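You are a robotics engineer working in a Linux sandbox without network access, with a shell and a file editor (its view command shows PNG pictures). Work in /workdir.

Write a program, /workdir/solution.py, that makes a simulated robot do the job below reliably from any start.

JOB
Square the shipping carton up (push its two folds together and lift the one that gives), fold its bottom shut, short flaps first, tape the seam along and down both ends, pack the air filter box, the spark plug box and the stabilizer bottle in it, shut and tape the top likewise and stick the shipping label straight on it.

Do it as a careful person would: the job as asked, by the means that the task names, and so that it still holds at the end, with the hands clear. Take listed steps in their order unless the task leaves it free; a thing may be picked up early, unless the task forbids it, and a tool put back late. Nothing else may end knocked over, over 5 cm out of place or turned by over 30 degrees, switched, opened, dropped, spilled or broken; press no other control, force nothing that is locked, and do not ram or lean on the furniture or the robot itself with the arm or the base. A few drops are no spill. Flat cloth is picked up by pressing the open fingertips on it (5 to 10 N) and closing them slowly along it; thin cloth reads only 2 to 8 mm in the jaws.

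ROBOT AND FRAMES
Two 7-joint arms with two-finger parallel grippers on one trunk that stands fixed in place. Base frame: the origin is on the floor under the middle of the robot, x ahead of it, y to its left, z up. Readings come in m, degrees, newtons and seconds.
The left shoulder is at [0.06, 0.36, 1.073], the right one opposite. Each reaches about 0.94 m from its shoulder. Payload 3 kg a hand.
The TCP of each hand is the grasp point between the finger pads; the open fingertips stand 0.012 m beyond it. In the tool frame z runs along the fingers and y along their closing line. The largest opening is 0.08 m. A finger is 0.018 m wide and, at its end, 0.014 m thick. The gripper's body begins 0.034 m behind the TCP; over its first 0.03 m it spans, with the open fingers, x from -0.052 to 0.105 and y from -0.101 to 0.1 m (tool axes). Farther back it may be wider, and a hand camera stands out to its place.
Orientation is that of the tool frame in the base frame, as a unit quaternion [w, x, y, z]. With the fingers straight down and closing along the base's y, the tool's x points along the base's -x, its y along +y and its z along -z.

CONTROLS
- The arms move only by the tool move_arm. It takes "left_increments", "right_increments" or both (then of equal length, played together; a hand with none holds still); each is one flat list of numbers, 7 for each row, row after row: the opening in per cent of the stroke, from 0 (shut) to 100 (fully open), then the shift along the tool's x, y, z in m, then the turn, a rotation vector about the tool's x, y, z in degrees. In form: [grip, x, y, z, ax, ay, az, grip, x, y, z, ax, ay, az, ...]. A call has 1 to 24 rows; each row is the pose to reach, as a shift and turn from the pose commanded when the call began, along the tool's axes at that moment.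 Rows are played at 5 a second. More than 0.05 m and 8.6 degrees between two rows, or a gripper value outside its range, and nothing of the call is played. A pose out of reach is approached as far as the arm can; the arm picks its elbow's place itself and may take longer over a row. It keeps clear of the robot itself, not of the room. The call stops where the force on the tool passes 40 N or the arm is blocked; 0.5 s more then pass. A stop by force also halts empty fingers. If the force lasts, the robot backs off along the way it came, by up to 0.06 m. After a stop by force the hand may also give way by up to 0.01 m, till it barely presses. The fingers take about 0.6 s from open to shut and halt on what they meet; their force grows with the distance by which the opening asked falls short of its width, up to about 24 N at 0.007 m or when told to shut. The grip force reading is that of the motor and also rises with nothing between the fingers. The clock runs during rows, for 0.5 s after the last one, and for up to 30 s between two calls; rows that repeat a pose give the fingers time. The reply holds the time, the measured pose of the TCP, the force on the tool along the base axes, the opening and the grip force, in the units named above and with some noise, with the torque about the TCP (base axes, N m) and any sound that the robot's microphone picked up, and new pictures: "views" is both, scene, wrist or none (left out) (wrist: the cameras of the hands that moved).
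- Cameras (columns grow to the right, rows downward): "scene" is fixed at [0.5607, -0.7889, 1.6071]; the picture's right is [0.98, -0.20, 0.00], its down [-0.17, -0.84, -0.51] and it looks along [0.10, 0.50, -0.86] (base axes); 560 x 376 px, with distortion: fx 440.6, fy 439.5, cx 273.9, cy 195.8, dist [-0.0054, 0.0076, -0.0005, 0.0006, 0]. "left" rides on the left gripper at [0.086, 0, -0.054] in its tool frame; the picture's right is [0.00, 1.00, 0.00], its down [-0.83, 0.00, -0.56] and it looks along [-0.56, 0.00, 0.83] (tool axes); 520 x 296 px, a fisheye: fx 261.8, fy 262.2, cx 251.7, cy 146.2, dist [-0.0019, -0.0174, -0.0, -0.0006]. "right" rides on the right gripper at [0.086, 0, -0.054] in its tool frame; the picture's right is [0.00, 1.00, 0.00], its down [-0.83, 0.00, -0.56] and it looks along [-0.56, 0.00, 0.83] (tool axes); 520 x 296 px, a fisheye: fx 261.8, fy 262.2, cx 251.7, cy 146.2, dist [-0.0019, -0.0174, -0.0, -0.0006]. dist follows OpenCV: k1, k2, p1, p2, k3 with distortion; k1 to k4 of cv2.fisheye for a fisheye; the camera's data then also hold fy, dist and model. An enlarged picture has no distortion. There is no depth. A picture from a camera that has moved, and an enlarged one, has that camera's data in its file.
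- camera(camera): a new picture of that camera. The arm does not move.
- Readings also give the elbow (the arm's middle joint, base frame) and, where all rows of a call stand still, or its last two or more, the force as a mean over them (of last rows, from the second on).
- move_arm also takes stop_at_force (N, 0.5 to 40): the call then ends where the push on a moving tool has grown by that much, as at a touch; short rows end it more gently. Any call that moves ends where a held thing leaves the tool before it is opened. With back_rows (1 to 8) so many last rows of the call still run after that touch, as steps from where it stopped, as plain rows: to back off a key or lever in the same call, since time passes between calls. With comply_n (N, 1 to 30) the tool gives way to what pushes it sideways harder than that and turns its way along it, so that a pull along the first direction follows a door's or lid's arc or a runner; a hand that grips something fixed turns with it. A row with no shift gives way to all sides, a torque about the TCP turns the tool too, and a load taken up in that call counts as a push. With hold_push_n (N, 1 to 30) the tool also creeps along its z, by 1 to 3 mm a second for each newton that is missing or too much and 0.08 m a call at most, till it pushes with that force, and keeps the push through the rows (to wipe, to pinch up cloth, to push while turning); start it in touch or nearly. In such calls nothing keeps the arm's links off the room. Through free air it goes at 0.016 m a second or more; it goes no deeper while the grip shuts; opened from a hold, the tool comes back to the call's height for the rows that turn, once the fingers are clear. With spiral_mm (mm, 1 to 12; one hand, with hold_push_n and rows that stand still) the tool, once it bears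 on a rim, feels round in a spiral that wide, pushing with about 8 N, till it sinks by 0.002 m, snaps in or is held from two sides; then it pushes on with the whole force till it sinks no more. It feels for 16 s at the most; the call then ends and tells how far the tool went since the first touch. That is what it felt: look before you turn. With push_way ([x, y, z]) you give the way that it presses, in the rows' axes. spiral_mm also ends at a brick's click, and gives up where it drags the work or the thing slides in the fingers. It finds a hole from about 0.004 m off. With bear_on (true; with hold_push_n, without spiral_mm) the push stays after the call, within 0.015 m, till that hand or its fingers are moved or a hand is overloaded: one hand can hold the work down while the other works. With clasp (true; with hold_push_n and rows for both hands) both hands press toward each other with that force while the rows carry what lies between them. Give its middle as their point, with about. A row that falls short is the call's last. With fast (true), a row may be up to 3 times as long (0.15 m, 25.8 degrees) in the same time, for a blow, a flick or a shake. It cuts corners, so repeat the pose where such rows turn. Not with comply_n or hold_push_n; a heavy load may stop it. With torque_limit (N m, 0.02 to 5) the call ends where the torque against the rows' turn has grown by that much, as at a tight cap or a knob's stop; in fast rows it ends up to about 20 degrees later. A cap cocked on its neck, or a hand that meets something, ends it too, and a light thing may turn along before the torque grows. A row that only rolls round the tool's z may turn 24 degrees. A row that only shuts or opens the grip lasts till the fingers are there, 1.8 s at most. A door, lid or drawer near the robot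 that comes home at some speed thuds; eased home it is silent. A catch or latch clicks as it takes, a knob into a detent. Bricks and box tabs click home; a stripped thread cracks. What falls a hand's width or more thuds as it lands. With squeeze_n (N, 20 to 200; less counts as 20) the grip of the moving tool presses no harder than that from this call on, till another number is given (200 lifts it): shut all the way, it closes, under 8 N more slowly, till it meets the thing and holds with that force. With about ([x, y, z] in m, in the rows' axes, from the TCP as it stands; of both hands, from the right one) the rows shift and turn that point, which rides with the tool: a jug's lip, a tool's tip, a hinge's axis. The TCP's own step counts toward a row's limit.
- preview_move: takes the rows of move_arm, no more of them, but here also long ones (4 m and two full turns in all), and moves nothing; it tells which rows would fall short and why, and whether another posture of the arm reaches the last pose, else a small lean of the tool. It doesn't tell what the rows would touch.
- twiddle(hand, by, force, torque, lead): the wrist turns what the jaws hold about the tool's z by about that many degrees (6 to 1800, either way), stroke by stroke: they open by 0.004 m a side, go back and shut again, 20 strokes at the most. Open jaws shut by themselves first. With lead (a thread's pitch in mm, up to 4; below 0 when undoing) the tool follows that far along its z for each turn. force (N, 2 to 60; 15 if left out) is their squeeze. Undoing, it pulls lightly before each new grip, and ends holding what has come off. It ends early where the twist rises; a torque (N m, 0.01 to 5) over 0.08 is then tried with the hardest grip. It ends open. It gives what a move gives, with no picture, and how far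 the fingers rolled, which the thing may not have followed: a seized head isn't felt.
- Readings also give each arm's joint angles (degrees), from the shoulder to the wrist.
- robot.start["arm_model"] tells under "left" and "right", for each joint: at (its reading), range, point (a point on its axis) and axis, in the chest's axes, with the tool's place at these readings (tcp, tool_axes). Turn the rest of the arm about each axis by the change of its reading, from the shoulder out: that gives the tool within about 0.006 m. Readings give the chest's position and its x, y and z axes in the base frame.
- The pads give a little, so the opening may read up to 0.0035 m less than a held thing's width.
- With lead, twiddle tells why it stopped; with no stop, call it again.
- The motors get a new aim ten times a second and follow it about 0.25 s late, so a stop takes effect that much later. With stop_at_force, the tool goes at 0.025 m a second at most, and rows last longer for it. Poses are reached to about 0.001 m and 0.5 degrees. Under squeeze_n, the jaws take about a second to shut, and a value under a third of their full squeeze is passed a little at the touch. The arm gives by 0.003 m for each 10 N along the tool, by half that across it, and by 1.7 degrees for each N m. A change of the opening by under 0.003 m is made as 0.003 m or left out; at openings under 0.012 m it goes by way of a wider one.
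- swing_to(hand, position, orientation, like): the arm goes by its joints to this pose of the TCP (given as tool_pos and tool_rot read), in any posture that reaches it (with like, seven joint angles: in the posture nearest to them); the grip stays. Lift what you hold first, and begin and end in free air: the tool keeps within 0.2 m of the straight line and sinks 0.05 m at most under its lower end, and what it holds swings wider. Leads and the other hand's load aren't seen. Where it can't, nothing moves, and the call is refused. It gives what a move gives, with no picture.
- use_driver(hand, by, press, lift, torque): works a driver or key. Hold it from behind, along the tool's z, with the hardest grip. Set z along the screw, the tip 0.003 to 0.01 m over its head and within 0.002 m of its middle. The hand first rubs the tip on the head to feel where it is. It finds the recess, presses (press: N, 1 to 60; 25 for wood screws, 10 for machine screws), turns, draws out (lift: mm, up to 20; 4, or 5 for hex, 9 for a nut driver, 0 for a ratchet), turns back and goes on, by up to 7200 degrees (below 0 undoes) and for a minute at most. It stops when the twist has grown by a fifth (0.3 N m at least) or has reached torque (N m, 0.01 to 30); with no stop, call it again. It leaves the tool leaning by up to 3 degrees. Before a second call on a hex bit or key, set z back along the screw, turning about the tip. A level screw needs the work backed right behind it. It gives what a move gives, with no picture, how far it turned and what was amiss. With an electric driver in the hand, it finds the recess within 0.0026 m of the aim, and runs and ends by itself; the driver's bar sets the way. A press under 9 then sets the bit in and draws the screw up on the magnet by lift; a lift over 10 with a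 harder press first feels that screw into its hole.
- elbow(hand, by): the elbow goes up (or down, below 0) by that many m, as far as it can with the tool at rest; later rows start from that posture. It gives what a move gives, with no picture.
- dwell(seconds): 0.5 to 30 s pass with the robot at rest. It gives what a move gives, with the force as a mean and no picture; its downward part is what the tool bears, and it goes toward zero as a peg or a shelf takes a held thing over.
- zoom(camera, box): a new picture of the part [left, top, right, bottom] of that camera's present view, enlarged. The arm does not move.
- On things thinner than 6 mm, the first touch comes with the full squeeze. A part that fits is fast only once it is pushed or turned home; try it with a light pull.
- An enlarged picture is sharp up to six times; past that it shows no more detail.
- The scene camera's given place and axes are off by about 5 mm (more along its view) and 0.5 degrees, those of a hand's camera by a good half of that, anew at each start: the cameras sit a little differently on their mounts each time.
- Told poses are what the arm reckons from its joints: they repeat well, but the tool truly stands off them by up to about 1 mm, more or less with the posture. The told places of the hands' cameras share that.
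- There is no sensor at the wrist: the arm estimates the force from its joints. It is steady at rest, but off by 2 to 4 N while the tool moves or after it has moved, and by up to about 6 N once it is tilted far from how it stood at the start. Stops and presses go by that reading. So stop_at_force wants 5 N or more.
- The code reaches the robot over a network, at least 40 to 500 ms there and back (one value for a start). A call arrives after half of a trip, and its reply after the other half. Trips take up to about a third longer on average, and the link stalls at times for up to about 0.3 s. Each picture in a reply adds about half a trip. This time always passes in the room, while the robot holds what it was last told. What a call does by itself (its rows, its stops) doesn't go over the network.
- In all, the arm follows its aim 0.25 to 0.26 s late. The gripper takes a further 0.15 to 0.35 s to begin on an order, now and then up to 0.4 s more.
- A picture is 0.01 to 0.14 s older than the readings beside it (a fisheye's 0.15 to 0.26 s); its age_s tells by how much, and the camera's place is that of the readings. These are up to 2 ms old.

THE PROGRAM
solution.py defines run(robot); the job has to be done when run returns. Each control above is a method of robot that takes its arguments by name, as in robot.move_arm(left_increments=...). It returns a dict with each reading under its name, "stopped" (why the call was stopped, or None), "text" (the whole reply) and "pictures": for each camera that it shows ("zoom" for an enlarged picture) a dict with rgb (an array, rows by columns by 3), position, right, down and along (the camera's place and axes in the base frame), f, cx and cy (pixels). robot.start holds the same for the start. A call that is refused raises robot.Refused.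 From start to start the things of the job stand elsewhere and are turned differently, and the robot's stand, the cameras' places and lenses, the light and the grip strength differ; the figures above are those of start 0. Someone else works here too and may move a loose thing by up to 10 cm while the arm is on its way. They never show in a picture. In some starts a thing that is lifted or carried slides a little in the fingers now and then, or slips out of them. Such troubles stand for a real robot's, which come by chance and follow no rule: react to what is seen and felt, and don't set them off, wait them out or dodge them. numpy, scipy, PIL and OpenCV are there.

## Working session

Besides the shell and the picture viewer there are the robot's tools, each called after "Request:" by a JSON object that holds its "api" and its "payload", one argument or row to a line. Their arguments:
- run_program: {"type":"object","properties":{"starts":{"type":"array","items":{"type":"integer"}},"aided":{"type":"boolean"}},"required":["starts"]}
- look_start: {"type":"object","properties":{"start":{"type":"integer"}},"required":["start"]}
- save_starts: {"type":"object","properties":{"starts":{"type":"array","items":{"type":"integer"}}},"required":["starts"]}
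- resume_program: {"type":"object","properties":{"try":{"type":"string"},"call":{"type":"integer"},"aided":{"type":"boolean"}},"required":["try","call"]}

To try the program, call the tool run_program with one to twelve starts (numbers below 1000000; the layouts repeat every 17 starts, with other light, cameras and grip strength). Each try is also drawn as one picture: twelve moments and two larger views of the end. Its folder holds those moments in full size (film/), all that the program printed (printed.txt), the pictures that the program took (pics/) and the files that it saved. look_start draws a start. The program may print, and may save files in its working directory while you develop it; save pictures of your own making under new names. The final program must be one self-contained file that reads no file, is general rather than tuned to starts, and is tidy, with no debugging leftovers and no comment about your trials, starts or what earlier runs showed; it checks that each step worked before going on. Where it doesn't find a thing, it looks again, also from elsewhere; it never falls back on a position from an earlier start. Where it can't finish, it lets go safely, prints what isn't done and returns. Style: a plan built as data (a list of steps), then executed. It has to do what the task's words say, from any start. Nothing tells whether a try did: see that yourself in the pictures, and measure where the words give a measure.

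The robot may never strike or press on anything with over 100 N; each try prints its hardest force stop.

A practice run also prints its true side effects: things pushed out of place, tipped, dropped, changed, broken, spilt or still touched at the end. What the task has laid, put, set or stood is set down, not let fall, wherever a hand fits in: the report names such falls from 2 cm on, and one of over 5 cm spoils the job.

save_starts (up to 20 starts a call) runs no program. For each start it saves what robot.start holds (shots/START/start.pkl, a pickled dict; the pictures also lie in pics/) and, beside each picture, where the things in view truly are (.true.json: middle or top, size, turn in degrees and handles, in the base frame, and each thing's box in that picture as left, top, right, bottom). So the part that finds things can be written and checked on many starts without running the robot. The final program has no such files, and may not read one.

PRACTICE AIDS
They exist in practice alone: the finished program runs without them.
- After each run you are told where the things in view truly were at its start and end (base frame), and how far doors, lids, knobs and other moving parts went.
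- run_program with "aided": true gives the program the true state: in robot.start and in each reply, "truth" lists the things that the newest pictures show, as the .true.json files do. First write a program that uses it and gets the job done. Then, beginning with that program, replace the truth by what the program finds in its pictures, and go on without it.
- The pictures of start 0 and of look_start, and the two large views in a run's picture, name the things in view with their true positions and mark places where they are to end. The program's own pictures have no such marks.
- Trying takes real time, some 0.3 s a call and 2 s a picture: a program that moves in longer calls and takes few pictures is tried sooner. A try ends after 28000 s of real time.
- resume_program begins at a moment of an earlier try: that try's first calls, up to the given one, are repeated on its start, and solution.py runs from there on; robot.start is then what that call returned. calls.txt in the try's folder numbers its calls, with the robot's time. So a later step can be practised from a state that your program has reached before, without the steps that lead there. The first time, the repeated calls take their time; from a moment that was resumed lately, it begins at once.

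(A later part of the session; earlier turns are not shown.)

View /workdir/v/a.png

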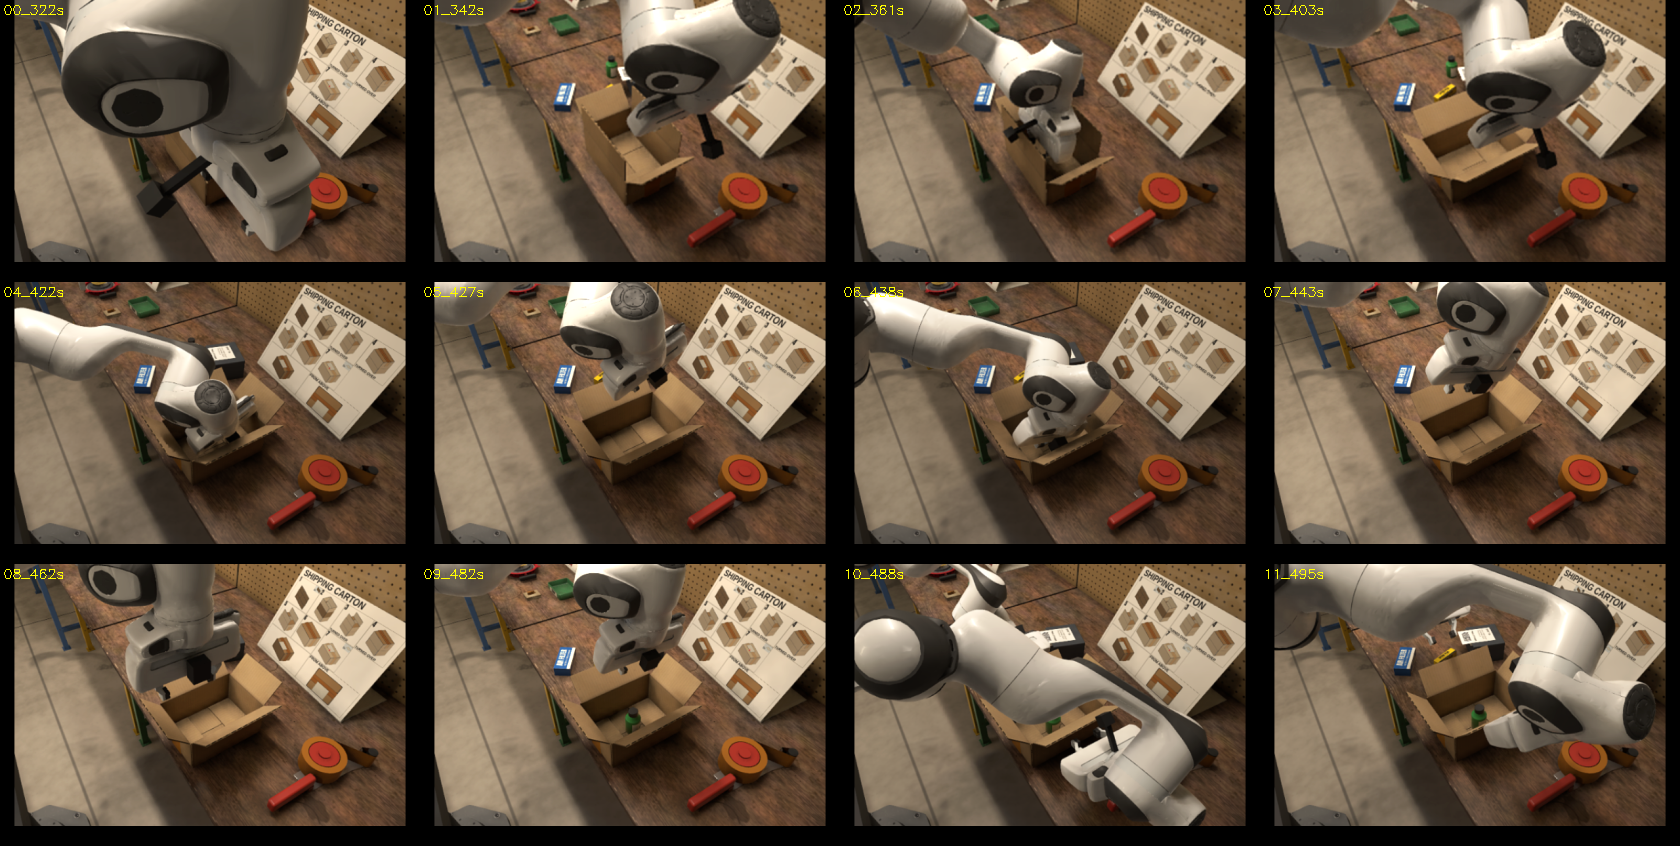

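```bash
cd /workdir; ls dev; wc -l dev/*.py; ls runs | tail -5
```

```text
__pycache__
geo.py
kin.py
lay.py
lib.py
mont.py
ops.py
ortho.py
scan.py
   47 dev/geo.py
   34 dev/kin.py
   26 dev/lay.py
  134 dev/lib.py
   13 dev/mont.py
  129 dev/ops.py
   16 dev/ortho.py
   23 dev/scan.py
  422 total
050_start14
051_start14
052_start14
053_start14
054_start14
```

```bash
cd /workdir; cat dev/lib.py dev/ops.py
```

```text
import numpy as np, cv2
from scipy.spatial.transform import Rotation as Rot, Slerp
np.set_printoptions(precision=4, suppress=True, linewidth=160)
X,Y,Z=np.eye(3)
def unit(v): v=np.asarray(v,float); return v/np.linalg.norm(v)
def rot(axis,deg): return Rot.from_rotvec(unit(axis)*np.radians(deg)).as_matrix()
def q2R(q): return Rot.from_quat([q[1],q[2],q[3],q[0]]).as_matrix()
def R2q(R): q=Rot.from_matrix(R).as_quat(); return [float(q[3]),float(q[0]),float(q[1]),float(q[2])]
def aim(z,x):
    z=unit(z); x=np.asarray(x,float); x=unit(x-z*(x@z)); return np.column_stack([x,np.cross(z,x),z])
def ang(A,B): return np.degrees(np.linalg.norm(Rot.from_matrix(A.T@B).as_rotvec()))
DOWN=aim(-Z,-X)
def project(pic,P):
    d=np.atleast_2d(P)-pic['position']; c=np.stack([d@pic['right'],d@pic['down'],d@pic['along']],-1)
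    f=pic['f']; fy=pic.get('fy',f); m=pic.get('model')
    if m=='fisheye':
        r=np.hypot(c[...,0],c[...,1])+1e-12; th=np.arctan2(r,c[...,2]); k=pic['dist']
        td=th*(1+k[0]*th**2+k[1]*th**4+k[2]*th**6+k[3]*th**8); x=c[...,0]*td/r; y=c[...,1]*td/r
    else:
        x=c[...,0]/c[...,2]; y=c[...,1]/c[...,2]
        if m=='radial':
            k1,k2,p1,p2,k3=pic['dist']; r2=x*x+y*y; s=1+k1*r2+k2*r2**2+k3*r2**3
            x,y=x*s+2*p1*x*y+p2*(r2+2*x*x),y*s+p1*(r2+2*y*y)+2*p2*x*y
    return np.stack([f*x+pic['cx'],fy*y+pic['cy']],-1)
def ray(pic,uv):
    uv=np.atleast_2d(np.asarray(uv,float)); f=pic['f']; fy=pic.get('fy',f); m=pic.get('model')
    x=(uv[:,0]-pic['cx'])/f; y=(uv[:,1]-pic['cy'])/fy; z=np.ones_like(x)
    if m=='fisheye':
        td=np.hypot(x,y)+1e-12; th=td.copy(); k=pic['dist']
        for _ in range(12): th=td/(1+k[0]*th**2+k[1]*th**4+k[2]*th**6+k[3]*th**8)
        x,y,z=x/td*np.sin(th),y/td*np.sin(th),np.cos(th)
    elif m=='radial':
        k1,k2,p1,p2,k3=pic['dist']; x0,y0=x.copy(),y.copy()
        for _ in range(8):
            r2=x*x+y*y; s=1+k1*r2+k2*r2**2+k3*r2**3
            x,y=(x0-2*p1*x*y-p2*(r2+2*x*x))/s,(y0-p1*(r2+2*y*y)-2*p2*x*y)/s
    d=np.outer(x,pic['right'])+np.outer(y,pic['down'])+np.outer(z,pic['along'])
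    return d/np.linalg.norm(d,axis=1,keepdims=True)
def on_plane(pic,uv,p0,n=Z):
    if np.isscalar(p0): p0=Z*p0
    d=ray(pic,uv); t=((p0-pic['position'])@n)/(d@n); return pic['position']+d*t[:,None]
def loadpic(path):
    import json
    path=path.replace('.png','').replace('.json','')
    p={k:(np.array(v) if isinstance(v,list) else v) for k,v in json.load(open(path+'.json')).items()}
    p['rgb']=cv2.imread(path+'.png')[...,::-1].copy(); return p
def tri(obs):
    A=np.zeros((3,3)); b=np.zeros(3)
    for pic,uv in obs:
        d=ray(pic,uv)[0]; M=np.eye(3)-np.outer(d,d); A+=M; b+=M@pic['position']
    return np.linalg.solve(A,b)
class Bot:
    def __init__(s,robot):
        s.r=robot; s.last=robot.start; s.cmd={}; s.grip={}; s.truth={}; s.n=0; s.fresh={}
        for h in('left','right'):
            s.cmd[h]=s.pose(h); s.grip[h]=min(100,round(s.last[h+'_finger_gap']/0.0008)) if h+'_finger_gap' in s.last else 100
        s.take(robot.start)
    def take(s,r):
        if 'left_tool_pos' in r or 'right_tool_pos' in r: s.last={**s.last,**r}
        for l in r.get('text','').split('\n'):
            if l.startswith('heard') and r is not s.r.start: print('   **',l)
        t=r.get('truth')
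        if t:
            if isinstance(t,dict): t=t.get('things',[])
            s.fresh={x['name'].replace('shipping carton ',''):x for x in t}; s.truth.update(s.fresh)
        return r
    def pose(s,h): return np.array(s.last[h+'_tool_pos'],float),q2R(s.last[h+'_tool_rot'])
    def force(s,h): return np.array(s.last[h+'_ft_force'])
    def q(s,h): return np.array(s.last[h+'_joint angles'])
    def show(s,tag=''):
        o=f"{tag} t={s.last['clock']:.1f}"
        for h in('left','right'):
            p,R=s.pose(h); o+=f" | {h[0]} {p} e{np.linalg.norm(p-s.cmd[h][0])*1000:.0f}/{ang(R,s.cmd[h][1]):.0f} F{np.round(s.force(h),1)} g{s.last[h+'_finger_gap']*1000:.1f}"
        if s.last.get('stopped'): o+=' STOP '+str(s.last['stopped'])
        print(o)
    def play(s,paths,**kw):
        """paths: {hand: [(p,R,grip)...]} one entry per row"""
        n=max(len(v) for v in paths.values()); views=kw.pop('views','none')
        paths={h:v+[v[-1]]*(n-len(v)) for h,v in paths.items()}
        nc=-(-n//24); per=-(-n//nc)
        for a in range(0,n,per):
            args={}; bad=False
            for h,v in paths.items():
                p0,R0=s.cmd[h]; rows=[]
                for p,R,g in v[a:a+per]:
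                    rows+=[float(g),*map(float,R0.T@(p-p0)),*map(float,np.degrees(Rot.from_matrix(R0.T@R).as_rotvec()))]
                args[h+'_increments']=rows
            r=s.take(s.r.move_arm(**args,views=views if a+per>=n else 'none',**kw)); s.n+=1
            for h,v in paths.items():
                p,R,g=v[min(a+per,n)-1]; s.grip[h]=g; pm,Rm=s.pose(h)
                if r['stopped'] or 'hold_push_n' in kw or 'comply_n' in kw or np.linalg.norm(pm-p)>0.03 or ang(R,Rm)>8:
                    if not r['stopped']: print('  resync',h,pm-p,round(ang(R,Rm),1),r['text'].split('\n')[0][:200])
                    s.cmd[h]=(pm,Rm); bad=bad or not('hold_push_n' in kw or 'comply_n' in kw)
                else: s.cmd[h]=(p,R)
            if r['stopped'] or bad: break
        return r
    def move(s,left=None,right=None,step=0.04,turn=8,hold=0,**kw):
        """each: waypoint or list of waypoints (p,R,grip); None keeps"""
        W={h:(w if isinstance(w,list) else [w]) for h,w in(('left',left),('right',right)) if w is not None}
        m=max(len(w) for w in W.values()); cur={h:(*s.cmd[h],s.grip[h]) for h in W}; paths={h:[] for h in W}
        for i in range(m):
            nx={}
            for h,w in W.items():
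                t=tuple(w[min(i,len(w)-1)]); t=t+(None,)*(3-len(t))
                nx[h]=tuple(c if v is None else (np.asarray(v,float) if j<2 else v) for j,(v,c) in enumerate(zip(t,cur[h])))
            n=max(1,*[int(np.ceil(max(np.linalg.norm(nx[h][0]-cur[h][0])/step,ang(nx[h][1],cur[h][1])/turn)-1e-6)) for h in W])
            for h in W:
                rv=Rot.from_matrix(cur[h][1].T@nx[h][1]).as_rotvec()
                for k in range(1,n+1):
                    paths[h].append((cur[h][0]+(nx[h][0]-cur[h][0])*k/n,cur[h][1]@Rot.from_rotvec(rv*k/n).as_matrix(),nx[h][2]))
            cur=nx
        for h in W: paths[h]+=[paths[h][-1]]*hold
        return s.play(paths,**kw)
    def swing(s,h,p,R,like=None):
        kw={} if like is None else {'like':[float(v) for v in like]}
        r=s.take(s.r.swing_to(hand=h,position=[float(v) for v in p],orientation=R2q(R),**kw)); s.cmd[h]=(np.array(p,float),R) if not r['stopped'] else s.pose(h); return r
    def cam(s,c): return s.take(s.r.camera(camera=c))['pictures'][c]
    def zoom(s,c,box): return s.take(s.r.zoom(camera=c,box=[int(v) for v in box]))['pictures']['zoom']
    def look(s,P,rad,scene):
        uv=project(scene,P)[0]; k=scene['f']*rad/np.linalg.norm(np.asarray(P)-scene['position'])
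        return s.zoom('scene',[max(0,uv[0]-1.49*k),max(0,uv[1]-k),min(560,uv[0]+1.49*k),min(376,uv[1]+k)])
    def dwell(s,t): return s.take(s.r.dwell(seconds=t))
    def angles(s):
        return ' '.join(f"{''.join(w[0] for w in n.split())}={t['now']:.0f}" for n,t in sorted(s.fresh.items()) if 'now' in t)
    def rep(s,t=''):
        s.show(str(t)); c=s.fresh.get('shipping carton'); w=s.fresh.get('back wall')
        print('   ',s.angles(),*([c['centre'],c['yaw'],c['tilt']] if c else []),*(['bw',w['centre']] if w else []))
    def lookat(s,c,P,h=0.04,pic=None):
        pic=pic or s.cam(c); uv=project(pic,P)[0]; k=pic['f']*h/np.linalg.norm(P-pic['position']); H,W=pic['rgb'].shape[:2]
        return s.zoom(c,[max(0,uv[0]-k),max(0,uv[1]-k),min(W,uv[0]+k),min(H,uv[1]+k)])
    def tq(s,h): return np.array(s.last[h+'_ft_torque'])
    def brief(s,h,tag='',f0=0):
        p,R=s.pose(h); e=Rot.from_matrix(R@s.cmd[h][1].T).as_rotvec()
        print(tag,'e',np.round((p-s.cmd[h][0])*1000,1),np.round(np.degrees(e),1),'F',np.round(s.force(h)-f0,1),'T',s.tq(h),'g',round(s.last[h+'_finger_gap']*1000,1),s.last.get('stopped') or '')
from lib import *
HA,HN=0.1133,0.0783
def cs(d): return np.cos(np.radians(d)),np.sin(np.radians(d))
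def tip(c0,M0,c1,off,w0,p=25,sq=0.0,lo=0.1265,hi=0.1265,g=50):
    a=M0[:,0]; n=np.cross(Z,a); W={-1:[],1:[]};C=[]; cp,sp=cs(p)
    K=[0,*np.linspace(0,90,14),90]
    for k,ph in enumerate(K):
        Q=rot(-a,ph); M=Q@M0; c=c0+(c1-c0)*ph/90
        low=abs(M[2,1])*HN+abs(M[2,2])*(lo if M[2,2]>0 else hi); c=np.array([c[0],c[1],0.74+low+(0.012 if 0<k<len(K)-1 else 0)])
        w=Q@(Z*cs(w0)[0]+n*cs(w0)[1]); P=c+M@off
        for s in W:
            R=aim(-s*a*cp-w*sp,w); W[s].append((P+s*a*(HA-sq)-R@np.array([0.009,0,0.0123]),R,g))
        C.append((c,M))
    return W[-1],W[1],C
def sh(w,d): return (w[0]+d,*w[1:])
def do_tip(b,c0,M0,c1,off,w0,**k):
    a=M0[:,0]; L,R,C=tip(c0,M0,c1,off,w0,sq=0.004,**k)
    b.move(left=[sh(L[0],-0.03*a+0.12*Z),sh(L[0],-0.02*a)],right=[sh(R[0],0.03*a+0.12*Z),sh(R[0],0.02*a)],hold=1); b.show('pre')
    b.move(left=L[0],right=R[0],step=0.006,hold=2,views='scene'); b.rep('clasp')
    b.move(left=L[1],right=R[1],step=0.006,hold=2,views='scene'); b.rep('lift')
    b.move(left=L[2:8],right=R[2:8],step=0.01,turn=4,hold=0,views='scene'); b.rep('half')
    b.move(left=L[8:],right=R[8:],step=0.006,turn=4,hold=2,views='scene'); b.rep('down')
    b.move(left=[sh(L[-1],-0.02*a),sh(L[-1],-0.04*a+0.15*Z)],right=[sh(R[-1],0.02*a),sh(R[-1],0.04*a+0.15*Z)],step=0.02,hold=1,views='both'); b.rep('free')
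def tipbox(g,side):
    return np.array([(x,side*(g*0.0004+y),z) for x in(-.009,.009) for y in(0,.014) for z in(0.0123,0.0)])
def touch(R,pts,P,m):
    """TCP so that the lowest of pts along m lies at P (mean of the ties)"""
    W=pts@R.T; h=W@m; w=np.exp(-(h-h.min())/0.001); q=(W*w[:,None]).sum(0)/w.sum(); q=q+m*(h.min()-q@m)
    return P-q
def short_path(c,a,s,ths,rs,lams,dn=0.0,g=100,xs=-1):
    o=s*a; n=np.cross(Z,a); H=c+0.11*o+0.0445*Z+dn*n; W=[]
    for th,r,lam in zip(ths,rs,lams):
        d=Z*cs(th)[0]-o*cs(th)[1]; m=o*cs(th)[0]+Z*cs(th)[1]
        R=aim(-(Z*cs(lam)[0]+o*cs(lam)[1]),xs*n); side=np.sign(R[:,1]@-o)
        W.append((touch(R,tipbox(g,side),H+r*d+0.0033*m,m),R,g))
    return W
def long_path(c,a,s,ths,rs,lams,da=0.0,g=100,xs=1):
    n=np.cross(Z,a); o=s*n; H=c+0.075*o+0.0505*Z+da*a; W=[]
    pts=np.vstack([tipbox(g,1),tipbox(g,-1)])
    for th,r,lam in zip(ths,rs,lams):
        d=Z*cs(th)[0]-o*cs(th)[1]; m=o*cs(th)[0]+Z*cs(th)[1]
        R=aim(-(Z*cs(lam)[0]+o*cs(lam)[1]),xs*o)
        W.append((touch(R,pts,H+r*d+0.0033*m,m),R,g))
    return W
def carry(c0,y0,c1,y1,p=13,sq=0.004,g=50,w=0,up=0.012,dz=0.0):
    L=[];R=[]; cp,sp=cs(p); K=[0,*np.linspace(0,1,8),1]
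    for k,f in enumerate(K):
        a=rot(Z,y0+(y1-y0)*f)@X; n=np.cross(Z,a); P=c0+(c1-c0)*f+Z*(dz+(up if 0<k<len(K)-1 else 0)); ww=Z*cs(w)[0]+n*cs(w)[1]
        for s,W in((-1,L),(1,R)):
            M=aim(-s*a*cp-ww*sp,ww); W.append((P+s*a*(HA-sq)-M@np.array([0.009,0,0.0123]),M,g))
    return L,R
def pinch_path(c,a,sn,sa,ths,r=0.06,p=25,depth=0.006,g=0,xs=1):
    """long flap on side sn pinched at its end sa"""
    n=np.cross(Z,a); o=sn*n; e=sa*a; H=c+0.075*o+0.0505*Z+(0.107-depth)*e; W=[]
    for th in ths:
        d=Z*cs(th)[0]-o*cs(th)[1]; m=o*cs(th)[0]+Z*cs(th)[1]
        W.append((H+r*d+0.00165*m,aim(-e*cs(p)[0]-d*cs(p)[1],xs*d),g))
    return W
ROLLER=np.array([0.143,-0.053,0.0]); BLADE=np.array([0.1316,-0.026,0.0])
def gun_grasp(gam,u=-0.041,w=0.0):
    """tool pose in the gun frame (u,v,w)"""
    return np.array([u,-0.0155,w]),aim(-Z*cs(gam)[0]+X*cs(gam)[1],-X)
def gun_pose(P,t,be,gr,g=0):
    """roller centre at P, travelling along t, tilt be"""
    u=-Z*cs(be)[0]+t*cs(be)[1]; v=-t*cs(be)[0]-Z*cs(be)[1]; G=np.column_stack([u,v,np.cross(u,v)])
    return (P+G@(gr[0]-ROLLER),G@gr[1],g)
def straddle(c,a,s,th,lam,half,press=0.0):
    t=-a; R=aim(-(Z*cs(lam)[0]+t*cs(lam)[1]),t); ct,st=cs(th)
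    z=0.0505+((0.075-half)*ct+0.0033)/st-press
    return (c+s*t+z*Z-R@np.array([0.009,0,0.0123]),R,half/0.0004)
def flap_pinch(c,yaw,sn,g,dz=0.0,depth=0.018,top=0.1265,xs=-1):
    a=rot(Z,yaw)@X; n=np.cross(Z,a)
    return (c+sn*0.0767*n+Z*(top-depth+dz),aim(-Z,xs*a),g)
def roll_pose(top,t,s,phi,be,N,gr,h=0.0,d=0.0):
    """roller pressing with N on the lane; phi=-90 start wall, 0 top, 90 end wall"""
    m=Z*cs(phi)[0]+t*cs(phi)[1]; u=-Z*cs(be+11.5)[0]+t*cs(be+11.5)[1]; v=np.cross(np.cross(t,Z),u)
    P=top+s*t+h*Z+0.010*m+d*np.cross(t,Z)-N*(0.00036*(m@u)*u+0.0018*(m@v)*v)+0.002*Z
    return gun_pose(P,t,be,gr)
def side_hold(top,a,s,press,lam=45,off=0.055,g=100):
    n=np.cross(Z,a); R=aim(-(Z*cs(lam)[0]+n*cs(lam)[1]),n)
    return (top-s*a+off*n-press*Z-R@np.array([0.009,0,0.0123]),R,g)
def cpath(c0,M0,c1,M1,n=10,up=0.012,lo=0.0522,via=None):
    """carton poses; M columns a,n,open-top direction"""
    rv=Rot.from_matrix(M1@M0.T).as_rotvec(); out=[]
    for k,f in enumerate([0,*np.linspace(0,1,n+1),1]):
        M=Rot.from_rotvec(rv*f).as_matrix()@M0; c=c0+(c1-c0)*f
        low=abs(M[2,0])*HA+abs(M[2,1])*HN+abs(M[2,2])*(lo if M[2,2]>0 else 0.1265)
        out.append((np.array([c[0],c[1],0.74+low+(up if 0<k<n+2 else 0)]),M))
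    return out
def held(path,P,R,g):
    c0,M0=path[0]; return [(c+M@M0.T@(P-c0),M@M0.T@R,g) for c,M in path]
def clasp(c,n,off,w,half=HN,p=13,sq=0.004):
    """left (+n side) and right hand poses"""
    o=[]
    for s in(1,-1):
        R=aim(-s*n*cs(p)[0]-w*cs(p)[1],w); o.append((c+off+s*n*(half-sq)-R@np.array([0.009,0,0.0123]),R))
    return o
def end_pinch(c,a,sa,sn,th,r,p,depth,g,dz=0.0,out=0.0):
    """fingers on the end sa of long flap sn; r = height of the lowest finger corner over the hinge"""
    n=np.cross(Z,a); o=sn*n; e=sa*a; d=Z*cs(th)[0]-o*cs(th)[1]; m=o*cs(th)[0]+Z*cs(th)[1]
    H=c+0.075*o+0.0505*Z+(0.107-depth+out)*e+dz*Z
    return (H+(r+0.0123*cs(p)[1]+0.009*cs(p)[0])*d+0.00165*m,aim(-e*cs(p)[0]-d*cs(p)[1],d),g)
def top_pinch(c,yaw,sn,th,g,dz=0.0,back=0.0,depth=0.014,xs=-1):
    a=rot(Z,yaw)@X; o=sn*np.cross(Z,a); d=Z*cs(th)[0]-o*cs(th)[1]; m=o*cs(th)[0]+Z*cs(th)[1]
    return (c+0.075*o+(0.0505+dz)*Z+(0.076-depth+back)*d+0.00165*m,aim(-d,xs*a),g)
def box_grasp(top,yaw,along,delta,dz=0.002):
    """x of the tool points to the gripped end; delta = camera-down pitch"""
    u=rot(Z,yaw)@X
    return (np.array(top)+along*u+dz*Z,aim(-u*cs(delta)[1]-Z*cs(delta)[0],u))
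def drop_pose(c,w,x,s,z,ph,rho):
    l=np.cross(Z,w); return (np.array([c[0],c[1],z])+x*w+s*l,rot(w,rho)@aim(w*cs(ph)[1]-Z*cs(ph)[0],w))
def spread(c,o,half,hz,th,r=0.058,lam=25,g=60,back=0.0):
    R=aim(-Z*cs(lam)[0]-o*cs(lam)[1],o); d=Z*cs(th)[0]-o*cs(th)[1]
    return (c+half*o+hz*Z+r*d-R@np.array([0.009,0,0.0123+back]),R,g)
def do_spread(b,c,half,hz,mx):
    def W(*L): return {h:[spread(c,o,half,hz,t,back=k) for t,k in L] for h,o in(('left',Y),('right',-Y))}
    w=W((14,0.05)); b.move(left=[sh(w['left'][0],0.06*Y+0.05*Z),w['left'][0]],right=[sh(w['right'][0],-0.06*Y+0.05*Z),w['right'][0]],hold=1)
    b.move(**W((14,0)),step=0.015,hold=1)
    b.move(**W(*[(t,0) for t in np.linspace(0,mx,8)]),step=0.01,hold=10)
    b.move(**W(*[(u,0) for u in np.linspace(mx,-15,6)],(-15,0.08)),step=0.015,hold=2,views='wrist'); b.rep('spread')
def do_turn(b,c0,y0,c1,y1,sn,th):
    P=lambda f,g,dz=0,back=0: top_pinch(c0+(c1-c0)*f,y0+(y1-y0)*f,sn,th,g,dz,back)
    b.move(right=P(0,50,back=0.06))
    b.move(right=[P(0,50)]*2+[P(0,0)]*5+[P(0,0,0.002)],step=0.02)
    b.move(right=[P(f,0,0.002) for f in np.linspace(0,1,11)]+[P(1,0)],turn=5,hold=1)
    b.move(right=[P(1,40)]*3+[P(1,40,back=0.06)],hold=1,views='wrist'); b.rep('turned')
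def push(c,o,half,hz,th,r,lam,g=60):
    d=Z*cs(th)[0]-o*cs(th)[1]; m=o*cs(th)[0]+Z*cs(th)[1]; R=aim(-(Z*cs(lam)[0]+o*cs(lam)[1]),-o)
    return (touch(R,np.vstack([tipbox(g,1),tipbox(g,-1)]),c+half*o+hz*Z+r*d+0.0033*m,m),R,g)
```

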